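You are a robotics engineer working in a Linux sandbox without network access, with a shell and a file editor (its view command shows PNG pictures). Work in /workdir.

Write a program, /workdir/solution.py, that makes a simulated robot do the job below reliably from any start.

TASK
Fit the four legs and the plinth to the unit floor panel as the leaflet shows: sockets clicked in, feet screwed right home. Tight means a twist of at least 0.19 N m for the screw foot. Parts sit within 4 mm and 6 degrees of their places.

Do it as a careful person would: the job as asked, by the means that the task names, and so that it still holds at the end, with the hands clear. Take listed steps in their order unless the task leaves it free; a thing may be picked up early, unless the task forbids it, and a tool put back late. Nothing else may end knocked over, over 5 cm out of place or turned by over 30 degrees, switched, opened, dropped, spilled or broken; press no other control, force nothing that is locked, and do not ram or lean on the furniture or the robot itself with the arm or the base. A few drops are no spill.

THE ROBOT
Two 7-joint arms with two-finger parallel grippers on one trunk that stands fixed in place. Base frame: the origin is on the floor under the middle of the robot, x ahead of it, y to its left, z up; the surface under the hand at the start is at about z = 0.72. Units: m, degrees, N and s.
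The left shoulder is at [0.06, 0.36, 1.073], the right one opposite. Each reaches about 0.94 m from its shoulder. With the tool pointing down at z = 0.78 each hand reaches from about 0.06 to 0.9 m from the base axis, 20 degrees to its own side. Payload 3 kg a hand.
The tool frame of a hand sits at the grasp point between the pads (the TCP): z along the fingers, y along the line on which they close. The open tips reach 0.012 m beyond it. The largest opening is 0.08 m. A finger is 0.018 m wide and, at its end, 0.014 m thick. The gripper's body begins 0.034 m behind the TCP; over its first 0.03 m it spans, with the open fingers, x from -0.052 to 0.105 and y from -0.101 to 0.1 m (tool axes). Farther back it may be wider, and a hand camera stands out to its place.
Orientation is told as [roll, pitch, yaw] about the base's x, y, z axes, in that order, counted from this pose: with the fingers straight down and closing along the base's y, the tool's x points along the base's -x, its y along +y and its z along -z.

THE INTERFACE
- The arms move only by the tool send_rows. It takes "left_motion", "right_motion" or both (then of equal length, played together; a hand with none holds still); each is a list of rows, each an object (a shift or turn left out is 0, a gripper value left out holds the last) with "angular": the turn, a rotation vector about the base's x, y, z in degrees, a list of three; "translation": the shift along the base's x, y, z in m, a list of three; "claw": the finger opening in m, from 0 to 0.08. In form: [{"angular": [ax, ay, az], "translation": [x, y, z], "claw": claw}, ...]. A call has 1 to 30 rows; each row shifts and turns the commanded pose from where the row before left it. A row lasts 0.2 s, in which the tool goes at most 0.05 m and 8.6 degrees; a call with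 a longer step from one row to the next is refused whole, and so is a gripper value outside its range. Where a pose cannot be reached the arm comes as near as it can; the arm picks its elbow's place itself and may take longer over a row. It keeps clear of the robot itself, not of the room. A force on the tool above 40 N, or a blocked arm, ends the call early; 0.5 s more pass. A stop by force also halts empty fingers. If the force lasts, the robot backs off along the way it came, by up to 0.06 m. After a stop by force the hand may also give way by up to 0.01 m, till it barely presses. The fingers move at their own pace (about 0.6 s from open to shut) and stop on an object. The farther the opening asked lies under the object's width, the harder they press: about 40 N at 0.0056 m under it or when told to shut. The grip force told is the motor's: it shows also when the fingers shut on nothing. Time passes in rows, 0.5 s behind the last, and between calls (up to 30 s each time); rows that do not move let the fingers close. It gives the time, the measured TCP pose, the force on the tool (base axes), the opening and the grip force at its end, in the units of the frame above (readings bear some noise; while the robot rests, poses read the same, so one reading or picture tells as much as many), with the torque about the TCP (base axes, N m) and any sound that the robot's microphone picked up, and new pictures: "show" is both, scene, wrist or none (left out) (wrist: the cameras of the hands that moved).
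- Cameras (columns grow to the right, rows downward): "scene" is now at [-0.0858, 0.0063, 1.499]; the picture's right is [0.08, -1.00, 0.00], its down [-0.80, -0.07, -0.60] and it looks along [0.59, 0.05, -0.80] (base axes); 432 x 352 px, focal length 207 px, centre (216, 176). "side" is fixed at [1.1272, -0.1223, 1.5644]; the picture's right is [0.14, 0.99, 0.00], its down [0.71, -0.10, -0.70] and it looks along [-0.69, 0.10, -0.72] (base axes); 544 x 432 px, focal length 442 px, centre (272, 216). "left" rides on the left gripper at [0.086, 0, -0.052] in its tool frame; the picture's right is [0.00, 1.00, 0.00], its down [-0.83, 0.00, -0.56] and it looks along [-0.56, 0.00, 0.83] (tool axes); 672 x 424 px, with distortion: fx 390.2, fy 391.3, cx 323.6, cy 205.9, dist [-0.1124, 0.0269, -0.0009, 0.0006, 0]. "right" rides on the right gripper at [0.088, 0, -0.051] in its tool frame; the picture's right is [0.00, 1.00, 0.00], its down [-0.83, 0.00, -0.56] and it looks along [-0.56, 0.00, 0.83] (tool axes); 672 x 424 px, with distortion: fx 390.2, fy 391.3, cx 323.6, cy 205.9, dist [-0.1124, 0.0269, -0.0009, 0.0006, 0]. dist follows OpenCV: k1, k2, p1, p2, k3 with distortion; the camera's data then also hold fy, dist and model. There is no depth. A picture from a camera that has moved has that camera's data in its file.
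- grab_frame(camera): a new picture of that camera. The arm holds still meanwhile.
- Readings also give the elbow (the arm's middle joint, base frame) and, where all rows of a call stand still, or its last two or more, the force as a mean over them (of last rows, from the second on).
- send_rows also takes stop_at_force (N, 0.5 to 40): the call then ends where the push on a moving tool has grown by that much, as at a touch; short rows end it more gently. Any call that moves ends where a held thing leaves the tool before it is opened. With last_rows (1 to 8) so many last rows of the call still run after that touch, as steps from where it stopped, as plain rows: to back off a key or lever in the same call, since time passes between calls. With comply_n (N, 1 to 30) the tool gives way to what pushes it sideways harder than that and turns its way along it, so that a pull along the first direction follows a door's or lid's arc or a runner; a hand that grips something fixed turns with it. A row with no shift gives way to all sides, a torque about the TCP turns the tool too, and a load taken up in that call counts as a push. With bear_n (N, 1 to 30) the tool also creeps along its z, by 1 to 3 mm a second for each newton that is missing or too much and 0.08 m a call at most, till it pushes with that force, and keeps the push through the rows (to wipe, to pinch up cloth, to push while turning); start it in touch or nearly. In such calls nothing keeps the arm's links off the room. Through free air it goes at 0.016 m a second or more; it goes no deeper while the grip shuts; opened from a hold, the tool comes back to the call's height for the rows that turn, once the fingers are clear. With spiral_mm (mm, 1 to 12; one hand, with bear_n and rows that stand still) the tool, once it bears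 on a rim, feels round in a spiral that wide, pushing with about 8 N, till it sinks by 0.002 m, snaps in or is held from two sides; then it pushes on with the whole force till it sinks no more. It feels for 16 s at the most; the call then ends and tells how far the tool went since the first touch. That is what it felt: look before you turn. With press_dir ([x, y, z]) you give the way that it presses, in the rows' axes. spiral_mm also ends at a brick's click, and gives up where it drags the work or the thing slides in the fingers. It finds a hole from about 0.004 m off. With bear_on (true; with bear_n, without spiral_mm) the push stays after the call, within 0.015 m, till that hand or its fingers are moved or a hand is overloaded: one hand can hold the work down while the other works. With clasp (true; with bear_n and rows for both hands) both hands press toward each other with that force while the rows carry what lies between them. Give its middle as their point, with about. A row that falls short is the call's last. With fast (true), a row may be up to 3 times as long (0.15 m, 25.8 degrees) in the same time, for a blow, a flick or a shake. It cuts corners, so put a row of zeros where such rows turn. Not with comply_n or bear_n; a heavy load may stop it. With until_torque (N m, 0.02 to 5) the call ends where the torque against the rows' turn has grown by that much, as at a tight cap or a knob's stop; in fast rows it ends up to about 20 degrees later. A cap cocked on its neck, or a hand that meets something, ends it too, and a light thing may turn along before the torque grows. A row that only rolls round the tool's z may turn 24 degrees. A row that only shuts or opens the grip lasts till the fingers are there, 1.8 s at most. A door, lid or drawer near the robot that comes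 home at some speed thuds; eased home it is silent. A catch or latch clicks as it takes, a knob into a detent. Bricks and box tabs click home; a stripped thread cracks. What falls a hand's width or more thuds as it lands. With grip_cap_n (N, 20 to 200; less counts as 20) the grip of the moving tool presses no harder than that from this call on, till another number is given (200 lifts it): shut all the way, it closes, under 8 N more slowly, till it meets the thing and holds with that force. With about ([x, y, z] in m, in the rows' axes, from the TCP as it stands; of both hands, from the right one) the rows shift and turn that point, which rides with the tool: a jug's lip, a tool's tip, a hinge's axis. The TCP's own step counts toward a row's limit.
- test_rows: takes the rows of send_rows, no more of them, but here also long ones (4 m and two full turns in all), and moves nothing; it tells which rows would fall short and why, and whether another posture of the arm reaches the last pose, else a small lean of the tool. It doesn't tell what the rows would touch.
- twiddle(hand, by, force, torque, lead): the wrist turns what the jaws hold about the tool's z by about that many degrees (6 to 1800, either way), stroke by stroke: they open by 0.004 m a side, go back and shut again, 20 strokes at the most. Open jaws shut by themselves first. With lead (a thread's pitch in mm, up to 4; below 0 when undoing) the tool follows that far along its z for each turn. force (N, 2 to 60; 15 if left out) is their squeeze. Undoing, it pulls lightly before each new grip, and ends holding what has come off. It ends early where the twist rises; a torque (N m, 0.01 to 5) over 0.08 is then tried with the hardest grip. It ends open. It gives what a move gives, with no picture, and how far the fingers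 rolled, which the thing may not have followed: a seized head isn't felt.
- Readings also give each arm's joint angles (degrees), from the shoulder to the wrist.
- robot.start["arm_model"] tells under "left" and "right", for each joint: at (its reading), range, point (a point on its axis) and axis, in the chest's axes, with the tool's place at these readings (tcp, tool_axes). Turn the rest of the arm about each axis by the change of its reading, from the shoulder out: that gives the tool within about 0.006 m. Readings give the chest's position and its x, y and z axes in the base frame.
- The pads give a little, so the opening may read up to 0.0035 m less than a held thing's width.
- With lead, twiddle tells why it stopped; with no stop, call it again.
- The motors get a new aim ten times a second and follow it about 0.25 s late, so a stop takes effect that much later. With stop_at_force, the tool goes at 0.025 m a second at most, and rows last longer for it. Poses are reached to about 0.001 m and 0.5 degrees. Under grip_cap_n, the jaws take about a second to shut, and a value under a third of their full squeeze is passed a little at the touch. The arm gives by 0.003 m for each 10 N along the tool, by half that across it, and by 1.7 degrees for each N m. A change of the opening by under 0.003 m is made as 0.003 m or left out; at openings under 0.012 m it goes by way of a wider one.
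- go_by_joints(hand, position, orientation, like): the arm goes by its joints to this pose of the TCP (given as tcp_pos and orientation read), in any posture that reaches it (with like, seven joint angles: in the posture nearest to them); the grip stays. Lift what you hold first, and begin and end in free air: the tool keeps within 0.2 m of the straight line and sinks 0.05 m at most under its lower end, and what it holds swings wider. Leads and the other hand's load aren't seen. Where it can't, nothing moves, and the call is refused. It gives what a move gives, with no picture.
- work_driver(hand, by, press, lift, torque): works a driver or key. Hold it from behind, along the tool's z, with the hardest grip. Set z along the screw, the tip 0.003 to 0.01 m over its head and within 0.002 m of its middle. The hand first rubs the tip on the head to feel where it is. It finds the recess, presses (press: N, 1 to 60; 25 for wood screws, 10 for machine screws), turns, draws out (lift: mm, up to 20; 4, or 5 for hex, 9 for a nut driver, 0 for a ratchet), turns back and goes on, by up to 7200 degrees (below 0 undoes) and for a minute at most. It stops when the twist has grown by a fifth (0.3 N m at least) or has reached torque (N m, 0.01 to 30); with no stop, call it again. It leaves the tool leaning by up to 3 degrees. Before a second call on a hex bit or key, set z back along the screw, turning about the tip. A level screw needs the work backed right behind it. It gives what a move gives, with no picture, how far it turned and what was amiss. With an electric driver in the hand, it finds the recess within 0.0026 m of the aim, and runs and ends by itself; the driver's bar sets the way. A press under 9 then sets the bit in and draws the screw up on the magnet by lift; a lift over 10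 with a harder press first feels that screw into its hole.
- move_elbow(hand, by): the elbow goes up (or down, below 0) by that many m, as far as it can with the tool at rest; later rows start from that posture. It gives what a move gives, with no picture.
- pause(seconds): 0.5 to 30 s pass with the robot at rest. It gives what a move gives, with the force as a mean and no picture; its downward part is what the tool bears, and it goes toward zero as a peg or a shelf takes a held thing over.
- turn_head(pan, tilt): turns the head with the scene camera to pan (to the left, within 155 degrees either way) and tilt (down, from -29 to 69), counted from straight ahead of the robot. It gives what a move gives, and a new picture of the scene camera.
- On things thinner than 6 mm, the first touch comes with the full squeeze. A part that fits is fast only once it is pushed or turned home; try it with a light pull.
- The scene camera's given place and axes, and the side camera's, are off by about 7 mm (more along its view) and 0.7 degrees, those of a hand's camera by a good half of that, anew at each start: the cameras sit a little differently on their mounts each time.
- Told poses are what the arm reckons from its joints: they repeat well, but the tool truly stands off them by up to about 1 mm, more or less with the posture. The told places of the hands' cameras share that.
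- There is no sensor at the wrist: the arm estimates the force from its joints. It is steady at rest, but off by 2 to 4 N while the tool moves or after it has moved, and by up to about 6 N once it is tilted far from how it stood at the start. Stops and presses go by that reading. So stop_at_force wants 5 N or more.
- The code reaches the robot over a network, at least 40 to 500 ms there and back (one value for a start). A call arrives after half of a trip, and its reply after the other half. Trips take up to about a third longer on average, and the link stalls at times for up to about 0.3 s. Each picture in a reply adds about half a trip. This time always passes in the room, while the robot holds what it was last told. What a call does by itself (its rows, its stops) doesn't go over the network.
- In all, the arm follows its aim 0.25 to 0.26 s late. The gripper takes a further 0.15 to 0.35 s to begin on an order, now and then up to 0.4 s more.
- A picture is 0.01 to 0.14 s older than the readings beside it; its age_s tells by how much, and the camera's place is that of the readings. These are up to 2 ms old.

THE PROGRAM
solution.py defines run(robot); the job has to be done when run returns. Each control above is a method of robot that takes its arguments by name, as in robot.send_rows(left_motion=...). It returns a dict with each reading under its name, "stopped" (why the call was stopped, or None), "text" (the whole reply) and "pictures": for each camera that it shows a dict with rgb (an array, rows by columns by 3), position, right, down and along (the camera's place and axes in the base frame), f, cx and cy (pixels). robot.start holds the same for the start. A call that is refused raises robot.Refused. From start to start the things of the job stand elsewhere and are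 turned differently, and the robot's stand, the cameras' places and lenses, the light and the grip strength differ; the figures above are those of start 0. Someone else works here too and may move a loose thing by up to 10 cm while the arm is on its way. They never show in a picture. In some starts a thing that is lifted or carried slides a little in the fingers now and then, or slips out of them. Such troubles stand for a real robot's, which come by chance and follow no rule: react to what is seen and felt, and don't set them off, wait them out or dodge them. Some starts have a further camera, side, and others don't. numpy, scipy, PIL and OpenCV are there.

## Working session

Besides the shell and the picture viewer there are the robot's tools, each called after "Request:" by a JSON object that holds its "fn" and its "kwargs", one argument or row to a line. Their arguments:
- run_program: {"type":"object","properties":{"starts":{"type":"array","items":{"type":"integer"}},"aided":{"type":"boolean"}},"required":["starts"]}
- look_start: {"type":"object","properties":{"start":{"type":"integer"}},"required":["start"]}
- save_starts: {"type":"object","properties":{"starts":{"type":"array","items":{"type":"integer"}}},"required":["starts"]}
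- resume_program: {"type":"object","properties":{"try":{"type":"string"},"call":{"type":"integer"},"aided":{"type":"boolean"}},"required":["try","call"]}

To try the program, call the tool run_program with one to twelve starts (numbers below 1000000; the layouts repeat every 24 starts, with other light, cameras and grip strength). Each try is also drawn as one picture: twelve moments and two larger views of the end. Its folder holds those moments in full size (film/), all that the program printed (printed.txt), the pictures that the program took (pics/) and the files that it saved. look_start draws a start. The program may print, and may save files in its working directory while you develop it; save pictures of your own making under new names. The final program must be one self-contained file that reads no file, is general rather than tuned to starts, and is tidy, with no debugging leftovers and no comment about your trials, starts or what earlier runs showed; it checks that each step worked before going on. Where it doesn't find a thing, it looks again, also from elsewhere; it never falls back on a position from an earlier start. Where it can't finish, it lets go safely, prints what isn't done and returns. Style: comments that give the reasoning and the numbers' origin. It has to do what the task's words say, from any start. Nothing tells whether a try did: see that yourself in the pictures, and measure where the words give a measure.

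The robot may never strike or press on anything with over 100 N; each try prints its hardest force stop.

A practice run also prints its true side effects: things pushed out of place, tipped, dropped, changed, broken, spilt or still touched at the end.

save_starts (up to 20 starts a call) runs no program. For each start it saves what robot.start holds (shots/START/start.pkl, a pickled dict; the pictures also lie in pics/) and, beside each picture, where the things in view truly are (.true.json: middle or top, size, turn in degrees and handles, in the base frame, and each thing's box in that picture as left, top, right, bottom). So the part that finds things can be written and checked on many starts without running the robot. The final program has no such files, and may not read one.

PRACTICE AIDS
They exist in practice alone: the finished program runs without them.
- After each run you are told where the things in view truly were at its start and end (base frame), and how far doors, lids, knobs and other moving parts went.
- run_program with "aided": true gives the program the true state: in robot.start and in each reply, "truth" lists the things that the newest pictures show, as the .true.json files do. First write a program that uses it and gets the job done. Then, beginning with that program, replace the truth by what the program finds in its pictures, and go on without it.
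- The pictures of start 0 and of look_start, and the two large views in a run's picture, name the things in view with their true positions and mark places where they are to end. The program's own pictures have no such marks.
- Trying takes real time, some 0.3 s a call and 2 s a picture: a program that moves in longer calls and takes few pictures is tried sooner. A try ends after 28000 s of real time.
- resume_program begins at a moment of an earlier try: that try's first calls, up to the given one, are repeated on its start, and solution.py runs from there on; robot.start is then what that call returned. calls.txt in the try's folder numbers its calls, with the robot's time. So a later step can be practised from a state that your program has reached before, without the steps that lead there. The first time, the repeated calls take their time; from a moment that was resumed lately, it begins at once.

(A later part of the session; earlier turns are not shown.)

View /workdir/tmp/a.png

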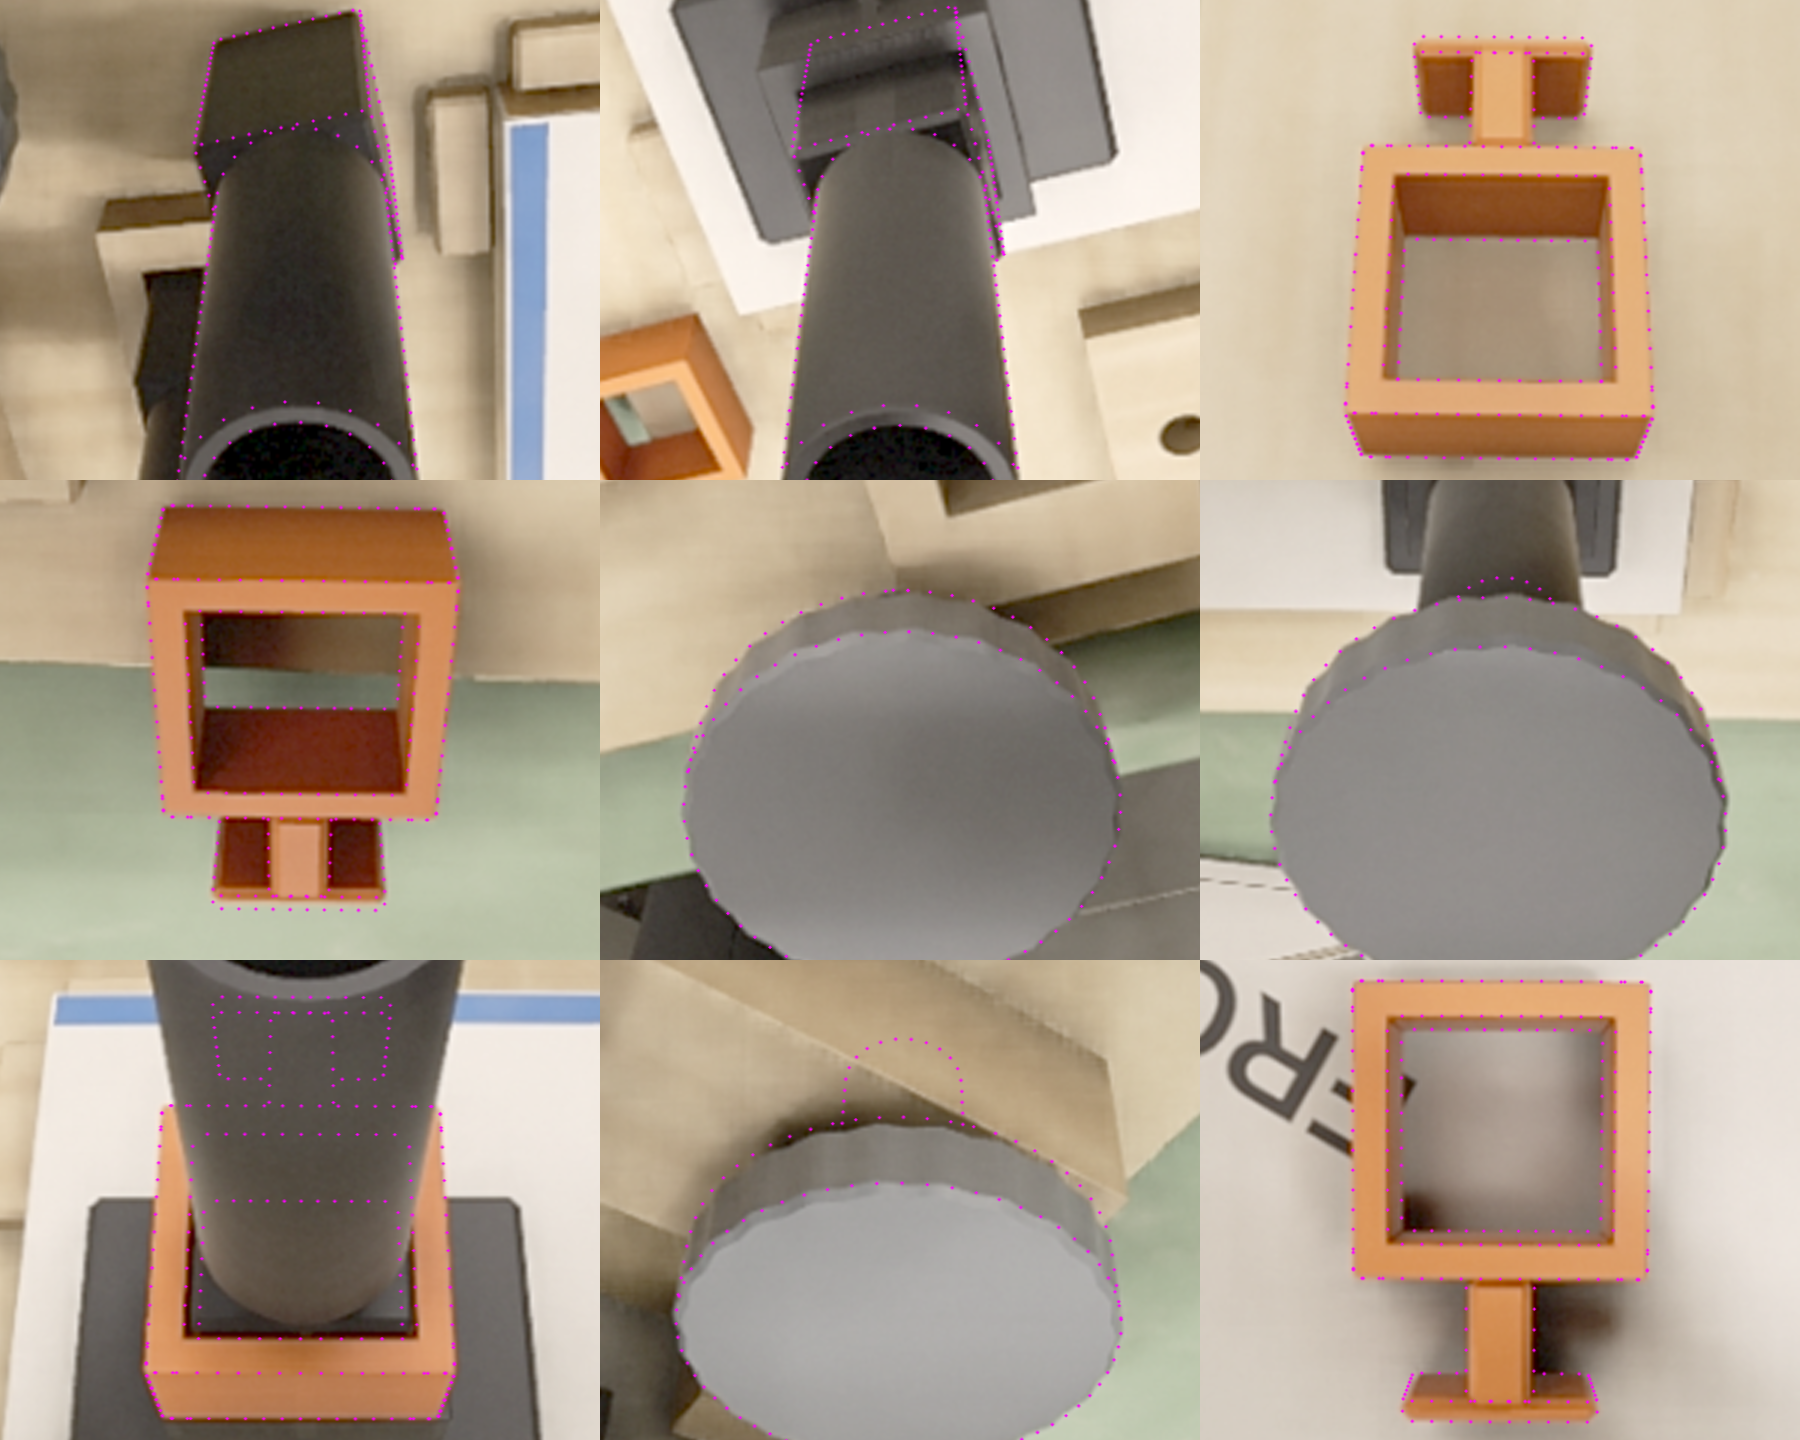

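```bash
cd /workdir; wc -l dev/*.py; cat dev/build.sh; cat dev/cfg.json
```

```text
    37 dev/exp2.py
    32 dev/exp3.py
    13 dev/exp4.py
    38 dev/explib.py
    59 dev/lib.py
   100 dev/p0_head.py
   191 dev/p1_solids.py
    60 dev/p2_view.py
   140 dev/p3_models.py
   263 dev/p4a_seeing.py
    89 dev/p4b_bench.py
    92 dev/p5_kin.py
   198 dev/p6_arm.py
   199 dev/p7_plan.py
   421 dev/p8_job.py
     5 dev/sub.py
    30 dev/tail_data.py
    99 dev/tail_dev.py
    16 dev/tail_x.py
  2082 total
#!/bin/bash
# build.sh [tail.py]: solution.py from the pieces (+ optional development tail)
cd /workdir; cat dev/p[0-9]*.py $1 > solution.py; python3 -c "import ast;ast.parse(open('solution.py').read())" && wc -l solution.py
{"views":1,"limit":2700,"quiet":1}
```

```bash
cd /workdir; cat dev/p0_head.py dev/p1_solids.py dev/p2_view.py dev/p3_models.py
```

```text
"""Fit four legs and a plinth to a unit floor panel, in the leaflet's order.

The leaflet's steps: sockets into the panel's hole pairs, tubes into the
sockets, clips over the two front tubes, feet into the tubes, plinth down onto
the clips.

Every part is a small solid model.  The hand cameras are first calibrated on
the panel's holes; then parts are found, and measured again once in the hand,
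by fitting their models to the pictures.  Grips are chosen by a search that
checks reach and clearance.  A part that lies the wrong way up, or out of reach
of the hand that has to fit it, is set down better or passed from hand to hand.

Lengths are in metres (models are written in mm), angles in degrees, and poses
are 4 x 4 matrices.
"""
import collections
import functools
import itertools

import cv2
import numpy as np
from scipy import ndimage
from scipy.optimize import least_squares
from scipy.spatial import cKDTree
from scipy.spatial.transform import Rotation

MM = 0.001
HANDS = ("left", "right")
X, Y, Z = np.eye(3)


class Setback(Exception):
    """A step did not come out as planned; the caller may look again and retry."""


# ------------------------------------------------------------------ poses

def shift(x=0.0, y=0.0, z=0.0):
    pose = np.eye(4)
    pose[:3, 3] = x, y, z
    return pose


def turn(axis, degrees=1.0):
    """A turn about the origin; with degrees left out, axis is a rotation vector."""
    pose = np.eye(4)
    pose[:3, :3] = Rotation.from_rotvec(np.multiply(axis, degrees), degrees=True).as_matrix()
    return pose


def inverse(pose):
    back = np.eye(4)
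    back[:3, :3] = pose[:3, :3].T
    back[:3, 3] = -pose[:3, 3] @ pose[:3, :3]
    return back


def carry(pose, points):
    return np.asarray(points) @ pose[:3, :3].T + pose[:3, 3]


def at(point, pose):
    """The pose with its origin moved to the point."""
    moved = pose.copy()
    moved[:3, 3] = point
    return moved


def twist(poses, steps, centre):
    """Poses shifted by steps[:3] and turned by steps[3:] (radians) about centre, a point of their own frame."""
    moved = poses.copy()
    moved[..., :3, :3] = Rotation.from_rotvec(steps[..., 3:]).as_matrix() @ poses[..., :3, :3]
    moved[..., :3, 3] += steps[..., :3] + (poses[..., :3, :3] - moved[..., :3, :3]) @ centre
    return moved


def turn_between(a, b):
    """The rotation vector, in degrees, that takes pose a's axes to pose b's."""
    return Rotation.from_matrix(b[:3, :3] @ a[:3, :3].T).as_rotvec(degrees=True)


def gap(a, b):
    """How far two poses are apart: (metres, degrees)."""
    cosine = (np.sum(a[:3, :3] * b[:3, :3]) - 1) / 2
    return np.linalg.norm(a[:3, 3] - b[:3, 3]), np.degrees(np.arccos(np.clip(cosine, -1, 1)))


def unit(vectors):
    return vectors / np.maximum(np.linalg.norm(vectors, axis=-1, keepdims=True), 1e-12)


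def angle(a, b):
    return np.degrees(np.arccos(np.clip(unit(a) @ unit(b), -1, 1)))


def tool_axes(roll=0.0, pitch=0.0, yaw=0.0):
    """The tool's axes for the robot's roll, pitch and yaw (all 0: fingers down)."""
    return turn(Z, yaw) @ turn(Y, pitch) @ turn(X, roll) @ np.diag([-1.0, 1.0, -1.0, 1.0])


# ----------------------------------------------------------------- solids

class Solid:
    """A convex solid through a stack of matching outlines, which are given in mm."""

    def __init__(self, *outlines):
        self.rings = np.array(outlines) * MM
        self.corners = np.vstack(self.rings)
        lower, upper = self.rings[:-1], self.rings[1:]
        sides = np.cross(np.roll(lower, -1, 1) - lower, upper - lower)
        ends = [np.broadcast_to(np.cross(ring[1] - ring[0], ring[2] - ring[0]), (1, *ring.shape))
                for ring in self.rings[[0, -1]]]
        # Row k holds the normals of the faces under outline k; the first and last rows are the ends.
        faces = unit(np.concatenate([ends[0], sides, ends[1]]))
        on_face = np.concatenate([self.rings[:1], self.rings])
        self.faces = faces * np.sign(np.sum(faces * (on_face - self.corners.mean(0)), -1, keepdims=True))
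        distinct = slice(len(lower[0]) - 1, 1 - len(lower[0]))
        self.normals = np.vstack(self.faces)[distinct]
        self.offsets = np.sum(self.normals * np.vstack(on_face)[distinct], 1)

    def distance(self, points):
        """A lower bound of each point's distance from the solid; negative inside."""
        return (points @ self.normals.T - self.offsets).max(-1)

    def hides(self, points, eye):
        """Whether the solid stands between each point and the eye."""
        height = points @ self.normals.T - self.offsets
        rate = (eye - points) @ self.normals.T
        crossing = -height / np.where(np.abs(rate) < 1e-12, 1e-12, rate)
        enters = np.where(rate < 0, crossing, 0).max(1)
        leaves = np.where(rate >= 0, crossing, 1).min(1)
        return (leaves - enters) * np.linalg.norm(eye - points, axis=1) > 0.3 * MM

    def edges(self):
        """Each edge as (start, end, one face's normal, the other's)."""
        for k, ring in enumerate(self.rings):
            for i, corner in enumerate(ring):
                yield ring[i - 1], corner, self.faces[k, i - 1], self.faces[k + 1, i - 1]
                if k:
                    yield self.rings[k - 1, i], corner, self.faces[k, i - 1], self.faces[k, i]


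def box(x0, x1, y0, y1, z0, z1, chamfer=0.0):
    """A box; a chamfer is cut along the edges of its top and bottom."""
    layers = [(z0, chamfer), (z0 + chamfer, 0), (z1 - chamfer, 0), (z1, chamfer)] if chamfer else [(z0, 0), (z1, 0)]
    return Solid(*([(x0 + c, y0 + c, z), (x1 - c, y0 + c, z), (x1 - c, y1 - c, z), (x0 + c, y1 - c, z)]
                   for z, c in layers))


def circle(radius, z, x=0.0, y=0.0, sides=24):
    around = np.arange(sides) * 2 * np.pi / sides
    return np.c_[x + radius * np.cos(around), y + radius * np.sin(around), np.full(sides, z)]


def turned(profile, x=0.0, y=0.0, sides=24):
    """A round solid from rows of (radius, z)."""
    return Solid(*(circle(radius, z, x, y, sides) for radius, z in profile))


def cylinder(radius, z0, z1, **options):
    return turned([(radius, z0), (radius, z1)], **options)


def collar(outer, inner, z0, z1):
    """A square ring as four walls; outer and inner are half widths."""
    return [box(-outer, outer, inner, outer, z0, z1), box(-outer, outer, -outer, -inner, z0, z1),
            box(inner, outer, -outer, outer, z0, z1), box(-outer, -inner, -outer, outer, z0, z1)]


def plate(outline, axis, low, high):
    """An outline, drawn in the two other axes, drawn out along the given one."""
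    return Solid(np.insert(np.array(outline, float), axis, low, 1),
                 np.insert(np.array(outline, float), axis, high, 1))


class Shape:
    """A union of solids, with points along its edges for fitting to pictures.

    bores are (radius, z, x, y) of round holes that open upward: only their rims are modelled.
    """

    def __init__(self, solids, bores=(), spacing=2.5 * MM):
        self.solids = solids
        self.corners = np.vstack([solid.corners for solid in solids])
        self.low, self.high = self.corners.min(0), self.corners.max(0)
        self.centre = (self.low + self.high) / 2
        self.radius = np.linalg.norm(self.corners - self.centre, axis=1).max()
        rows = []
        for start, end, one, other in itertools.chain(*(solid.edges() for solid in solids)):
            count = max(1, round(np.linalg.norm(end - start) / spacing))
            rows += [(start + (end - start) * (k + 0.5) / count, unit(end - start), one, other)
                     for k in range(count)]
        rows = np.array(rows)
        rows = rows[self._on_true_edge(rows)]
        # The facets that stand for a round face (under 40 degrees) show only as its outline.
        sharp = np.sum(rows[:, 2] * rows[:, 3], 1) < np.cos(np.radians(40))
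        rims = [(point * MM, np.cross(Z, unit(point - (x, y, z))), Z, Z)
                for radius, z, x, y in bores for point in circle(radius, z, x, y)]
        rows = np.concatenate([rows, np.reshape(rims, (-1, 4, 3))])
        self.points, self.tangents, self.one, self.other = rows.transpose(1, 0, 2)
        self.sharp = np.r_[sharp, np.ones(len(rims), bool)]

    def _on_true_edge(self, rows):
        """Drops seams between solids: around those, half or all of a small circle is filled."""
        around = np.radians(np.arange(3.75, 360, 7.5))[:, None, None]
        probes = rows[:, 0] + 0.2 * MM * (np.cos(around) * rows[:, 2]
                                          + np.sin(around) * np.cross(rows[:, 1], rows[:, 2]))
        filled = (self.distance(probes) < 0).mean(0)
        return (filled != 0.5) & (filled < 1)

    def distance(self, points):
        return np.min([solid.distance(points) for solid in self.solids], 0)

    def hides(self, points, eye):
        hidden = np.zeros(len(points), bool)
        for solid in self.solids:
            hidden |= solid.hides(points, eye)
        return hidden

    def facing(self, eye):
        """Of each edge point, how many of its two faces are turned toward the eye."""
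        sight = eye - self.points
        return (np.sum(sight * self.one, 1) > 0).astype(int) + (np.sum(sight * self.other, 1) > 0)

    def filling(self):
        """Points spread through the shape, a millimetre or more under its skin."""
        points = np.random.default_rng(0).uniform(self.low, self.high, (3000, 3))
        return points[self.distance(points) < -MM][:120]

    def outlines(self):
        """For each of the DIRECTIONS, 48 points spread along the silhouette, and the way outward there."""
        points, outward = [], []
        for direction in DIRECTIONS:
            eye = self.centre + 8 * self.radius * direction
            rim = np.flatnonzero(self.facing(eye) == 1)
            across = np.cross(self.tangents[rim], direction)
            across *= np.sign(np.sum(across * (self.one + self.other)[rim], 1))[:, None]
            beside = self.points[rim] + 0.7 * MM * unit(across)
            length = np.cumsum(np.linalg.norm(across, axis=1) * ~self.hides(2 * beside - eye, eye))
            chosen = np.searchsorted(length, (np.arange(48) + 0.5) / 48 * length[-1])
            points.append(self.points[rim[chosen]])
            outward.append(unit(across[chosen]))
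        return np.array(points), np.array(outward)


def spiral_directions(count):
    """Directions spread evenly over the sphere, each a golden angle on from the last."""
    z = np.linspace(-1, 1, 2 * count + 1)[1::2]
    around = np.arange(count) * np.pi * (3 - np.sqrt(5))
    return np.c_[np.sqrt(1 - z * z) * np.cos(around), np.sqrt(1 - z * z) * np.sin(around), z]


DIRECTIONS = spiral_directions(300)
AMPLE = 30 * MM     # gaps wider than this need not be measured


class Body:
    """A shape at a pose."""

    def __init__(self, shape, pose):
        self.shape, self.pose = shape, pose

    @property
    def centre(self):
        return carry(self.pose, self.shape.centre)

    def distance(self, points, limit=AMPLE):
        """A lower bound of the nearest point's distance, up to the limit."""
        local = carry(inverse(self.pose), points)
        near = local[np.all((local > self.shape.low - limit) & (local < self.shape.high + limit), 1)]
        return min(limit, self.shape.distance(near).min()) if len(near) else limit

    def clearance(self, other):
        """The gap to another body: from this one's edges to its faces, and from its corners to this one's."""
        if np.linalg.norm(self.centre - other.centre) > self.shape.radius + other.shape.radius + AMPLE:
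            return AMPLE
        return min(other.distance(carry(self.pose, self.shape.points)),
                   self.distance(carry(other.pose, other.shape.corners)))

    def hides(self, points, eye):
        hidden = np.zeros(len(points), bool)
        aside = np.linalg.norm(np.cross(unit(points - eye), self.centre - eye), axis=1)
        near = aside < self.shape.radius
        if near.any():
            back = inverse(self.pose)
            hidden[near] = self.shape.hides(carry(back, points[near]), carry(back, eye))
        return hidden


# --------------------------------------------------------------- pictures

class View:
    """One picture with its camera.  mount is the calibrated correction of the told pose."""

    def __init__(self, picture, mount=np.eye(4)):
        self.rgb = np.ascontiguousarray(picture["rgb"])
        self.height, self.width = self.rgb.shape[:2]
        self.focal = np.array([picture["f"], picture.get("fy", picture["f"])])
        self.middle = np.array([picture["cx"], picture["cy"]])
        self.lens = np.array(picture.get("dist", np.zeros(5)), float)
        self.told = shift(*picture["position"])
        axes = np.transpose([picture["right"], picture["down"], picture["along"]])
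        self.told[:3, :3] = Rotation.from_matrix(axes).as_matrix()
        self.pose = self.told @ mount
        self.colours = self.rgb.astype(np.float32)
        self.fingers = None     # of a hand's camera: the fingers in front of it
        self.likenesses = {}

    @property
    def eye(self):
        return self.pose[:3, 3]

    def project(self, points, pose=None):
        """Pixels of points in the base frame; points off to the side land off the picture."""
        pose = self.pose if pose is None else pose
        local = (points - pose[:3, 3]) @ pose[:3, :3]
        flat = np.clip(local[..., :2] / np.maximum(local[..., 2:], 1e-3), -1.6, 1.6)
        x, y = flat[..., 0], flat[..., 1]
        k1, k2, p1, p2, k3 = self.lens
        r2 = x * x + y * y
        gain = 1 + r2 * (k1 + r2 * (k2 + r2 * k3))
        bent = np.stack([x * gain + 2 * p1 * x * y + p2 * (r2 + 2 * x * x),
                         y * gain + 2 * p2 * x * y + p1 * (r2 + 2 * y * y)], -1)
        return bent * self.focal + self.middle

    def on_plane(self, pixels, z):
        """Where the pixels' rays meet the level plane at height z."""
        bent = (np.reshape(pixels, (-1, 1, 2)) - self.middle) / self.focal
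        flat = cv2.undistortPoints(bent, np.eye(3), self.lens).reshape(-1, 2)
        rays = np.c_[flat, np.ones(len(flat))] @ self.pose[:3, :3].T
        return self.eye + rays * ((z - self.eye[2]) / rays[:, 2])[:, None]

    def shows(self, pixels, border=2):
        return np.all((pixels >= border) & (pixels <= (self.width - 1 - border, self.height - 1 - border)), -1)

    def draw(self, body):
        """The body's silhouette as a mask."""
        mask = np.zeros((self.height, self.width), np.uint8)
        for solid in body.shape.solids:
            pixels = np.round(self.project(carry(body.pose, solid.corners)) * 16).astype(np.int32)
            cv2.fillConvexPoly(mask, cv2.convexHull(pixels), 1, shift=4)
        return mask


def sample(image, pixels):
    """The image's values at sub-pixel places, given as an array of rows by columns by 2."""
    return cv2.remap(image, pixels.astype(np.float32), None, cv2.INTER_LINEAR, borderMode=cv2.BORDER_REPLICATE)


# ----------------------------------------------------------------- models
# All figures are mm, measured on the parts themselves.  A part's frame has z
# up as it is fitted, and its origin under its middle.  The bench frame is the
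# panel's: origin in the middle of its top, the front (blue) edge toward -y.

def socket_shape():
    solids = [box(-38, 38, -28, 28, 12, 17, 1.5)] + collar(20, 14.5, 17, 41)
    for side in (-1, 1):
        solids.append(cylinder(4.4, 0.5, 12, x=26 * side, sides=12))
        solids.append(plate([(20 * side, 17), (26.5 * side, 17), (20 * side, 31)], 0, -1.5, 1.5))
    return Shape(solids)


def plinth_shape():
    """The board, with a slotted channel on its +y face for each clip's tab."""
    solids = [box(-148, 148, -8, 8, 0, 138)]
    for x in (-82, 82):
        solids.append(box(x - 17.2, x + 17.2, 8, 11.2, 29, 52))
        for side in (-1, 1):
            solids.append(box(x + 13.8 * side, x + 17.2 * side, 8, 19, 29, 52))
            solids.append(box(x + 5.9 * side, x + 17.2 * side, 16.2, 19, 29, 52))
    return Shape(solids, spacing=4 * MM)


SHAPES = {
    "socket": socket_shape(),
    "tube": Shape([box(-13.8, 13.8, -13.8, 13.8, 0, 45), cylinder(13.5, 45, 112)], [(10.6, 112, 0, 0)]),
    "clip": Shape(collar(18.8, 14.4, 0, 20) + [box(18.8, 35, -4.4, 4.4, 1.3, 18.7),
                                               box(35, 37.7, -12.7, 12.7, 1.2, 18.8)]),
    "foot": Shape([cylinder(8.9, 0.6, 28), cylinder(16.5, 28, 39.4), cylinder(27.7, 39.4, 50, sides=32)]),
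    "plinth": plinth_shape(),
    # The leaflet leans on a stand; the origin is the middle of its lower edge.
    "leaflet": Shape([plate([(0, 0), (193, 0), (145, 265), (140, 265)], 1, -210, 210)], spacing=8 * MM),
}
# Turns of a part about its own frame after which it looks and fits the same.
SYMMETRIES = {
    "socket": [turn(Z, a) for a in (0, 180)],
    "tube": [turn(Z, a) for a in range(0, 360, 90)],
    "clip": [np.eye(4), shift(z=20 * MM) @ turn(X, 180)],
    "foot": [turn(Z, a) for a in range(0, 360, 30)],
    "plinth": [np.eye(4)],
}
COUNTS = {"socket": 4, "tube": 4, "clip": 2, "foot": 4, "plinth": 1}

# The legs, far ones first so that the arms never reach over finished work; the front pair leads.
LEGS = [shift(x * MM, y * MM) for y in (-155, 185) for x in (82, -82)]
HOLES = np.vstack([carry(leg, [(-26 * MM, 0, 0), (26 * MM, 0, 0)]) for leg in LEGS])
# Where the parts belong.  A socket's flange lies on the panel, a tube stands on the flange,
# a clip lies on the socket's collar, a foot's hub on the tube, and the plinth on the panel.
PLACES = {
    "socket": [leg @ shift(z=-12 * MM) for leg in LEGS],
    "tube": [leg @ shift(z=5 * MM) for leg in LEGS],
    "clip": [leg @ shift(z=29 * MM) @ turn(Z, -90) for leg in LEGS[:2]],
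    "foot": [leg @ shift(z=89 * MM) for leg in LEGS],
    "plinth": [shift(y=-205.2 * MM)],
}
# The slots of the racks beside the panel: the first places to look.
SLOTS = {
    "socket": [shift(x * MM, y * MM, -16 * MM) for x in (-95, 15) for y in (295, 390)],
    "tube": [shift(x * MM, -285 * MM, -18 * MM) for x in (-90, -15, 60, 135)],
    "clip": [],
    "foot": [shift(x * MM, -362 * MM, -16 * MM) for x in (-115, -33, 49, 131)],
    "plinth": [shift(15 * MM, -444.5 * MM, -18 * MM)],
}
PANEL_TOP = 0.753   # the table's 0.72 m, the jig's board and the panel; the calibration refines it
TABLE = -33 * MM    # the table top in the bench frame


def jig_shape():
    """The table, the board with its three racks, the panel, and the stops of panel and plinth."""
    solids = [box(-215, 900, -800, 512, -70, -33), box(-165, 175, -470, 450, -33, -18),
              box(-132, 132, -230, 230, -18, 0), box(-140, 60, 260, 425, -18, -4),
              box(-113, 158, -308, -262, -18, -6), box(-137, 155, -382, -342, -18, 12)]
    for sx, sy in itertools.product((-1, 1), repeat=2):
        solids += [box(132 * sx, 145 * sx, 186 * sy, 227 * sy, -18, -9),
                   box(100 * sx, 132 * sx, 230 * sy, 243 * sy, -18, -9),
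                   box(15 + 110 * sx, 15 + 133 * sx, -444 + 9 * sy, -444 + 23 * sy, -18, 2)]
    return Shape(solids, spacing=0.1)


JIG = jig_shape()
PANEL = Shape([box(-132, 132, -230, 230, -18, 0)], [(5, 0, x, y) for x, y, _ in HOLES / MM], spacing=8 * MM)
# Until they are seen: wherever the leaflet may stand, and the tallest parts at either end of the board.
UNSEEN = Shape([plate([(190, -33), (450, -33), (450, 235), (330, 235)], 1, -330, 330),
                box(-190, 190, -480, -245, -33, 122), box(-190, 190, 245, 510, -33, 35)], spacing=0.1)


@functools.cache
def finger_shape(opening):
    """Both fingers in the tool frame, this many mm apart: the pad, and the shank that bends outward."""
    solids = []
    for side in (-1, 1):
        for outline in ([(0, -8), (14, -8), (14, 12), (0, 12)], [(5, -8), (14, -8), (26, -25), (12, -25)],
                        [(8, -25), (27, -25), (27, -35), (8, -35)]):
            solids.append(plate([(side * (opening / 2 + y), z) for y, z in outline], 0, -9, 9))
    return Shape(solids, spacing=5 * MM)


def fingers(pose, opening):
    return Body(finger_shape(round(opening / MM)), pose)


# The rest of the hand in the tool frame: body, counterweight, camera, its stalk, and the last link
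# with its bulge.
HAND = Shape([box(-19, 19, -102, 102, -107, -34), box(-52, -19, -17, 17, -78, -40),
              plate([(98, -45), (76, -59), (88, -79), (110, -63)], 1, -14, 14),
              plate([(19, -96), (84, -64), (88, -74), (19, -106)], 1, -7, 7),
              cylinder(48, -280, -100, sides=12), box(-36, 36, -92, 92, -175, -108)], spacing=8 * MM)
FOREARM_RADIUS = 0.06


class Part(Body):
    def __init__(self, kind, pose):
        super().__init__(SHAPES[kind], pose)
        self.kind = kind
        self.place = None   # once it is fitted: where, in the bench frame


class Scene:
    """What the program knows of the bench."""

    def __init__(self):
        self.bench = None
        self.fixtures = []
        self.parts = []
        self.arms = []

    def bodies(self, but=()):
        return [body for body in self.fixtures + self.parts if body not in but]

    def loose(self, kind):
        return [part for part in self.parts if part.kind == kind and part.place is None]

    def fitted(self, place):
        return next((part for part in self.parts if part.place is place), None)

    def missing(self, kind):
        return COUNTS[kind] - sum(part.kind == kind for part in self.parts)
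```

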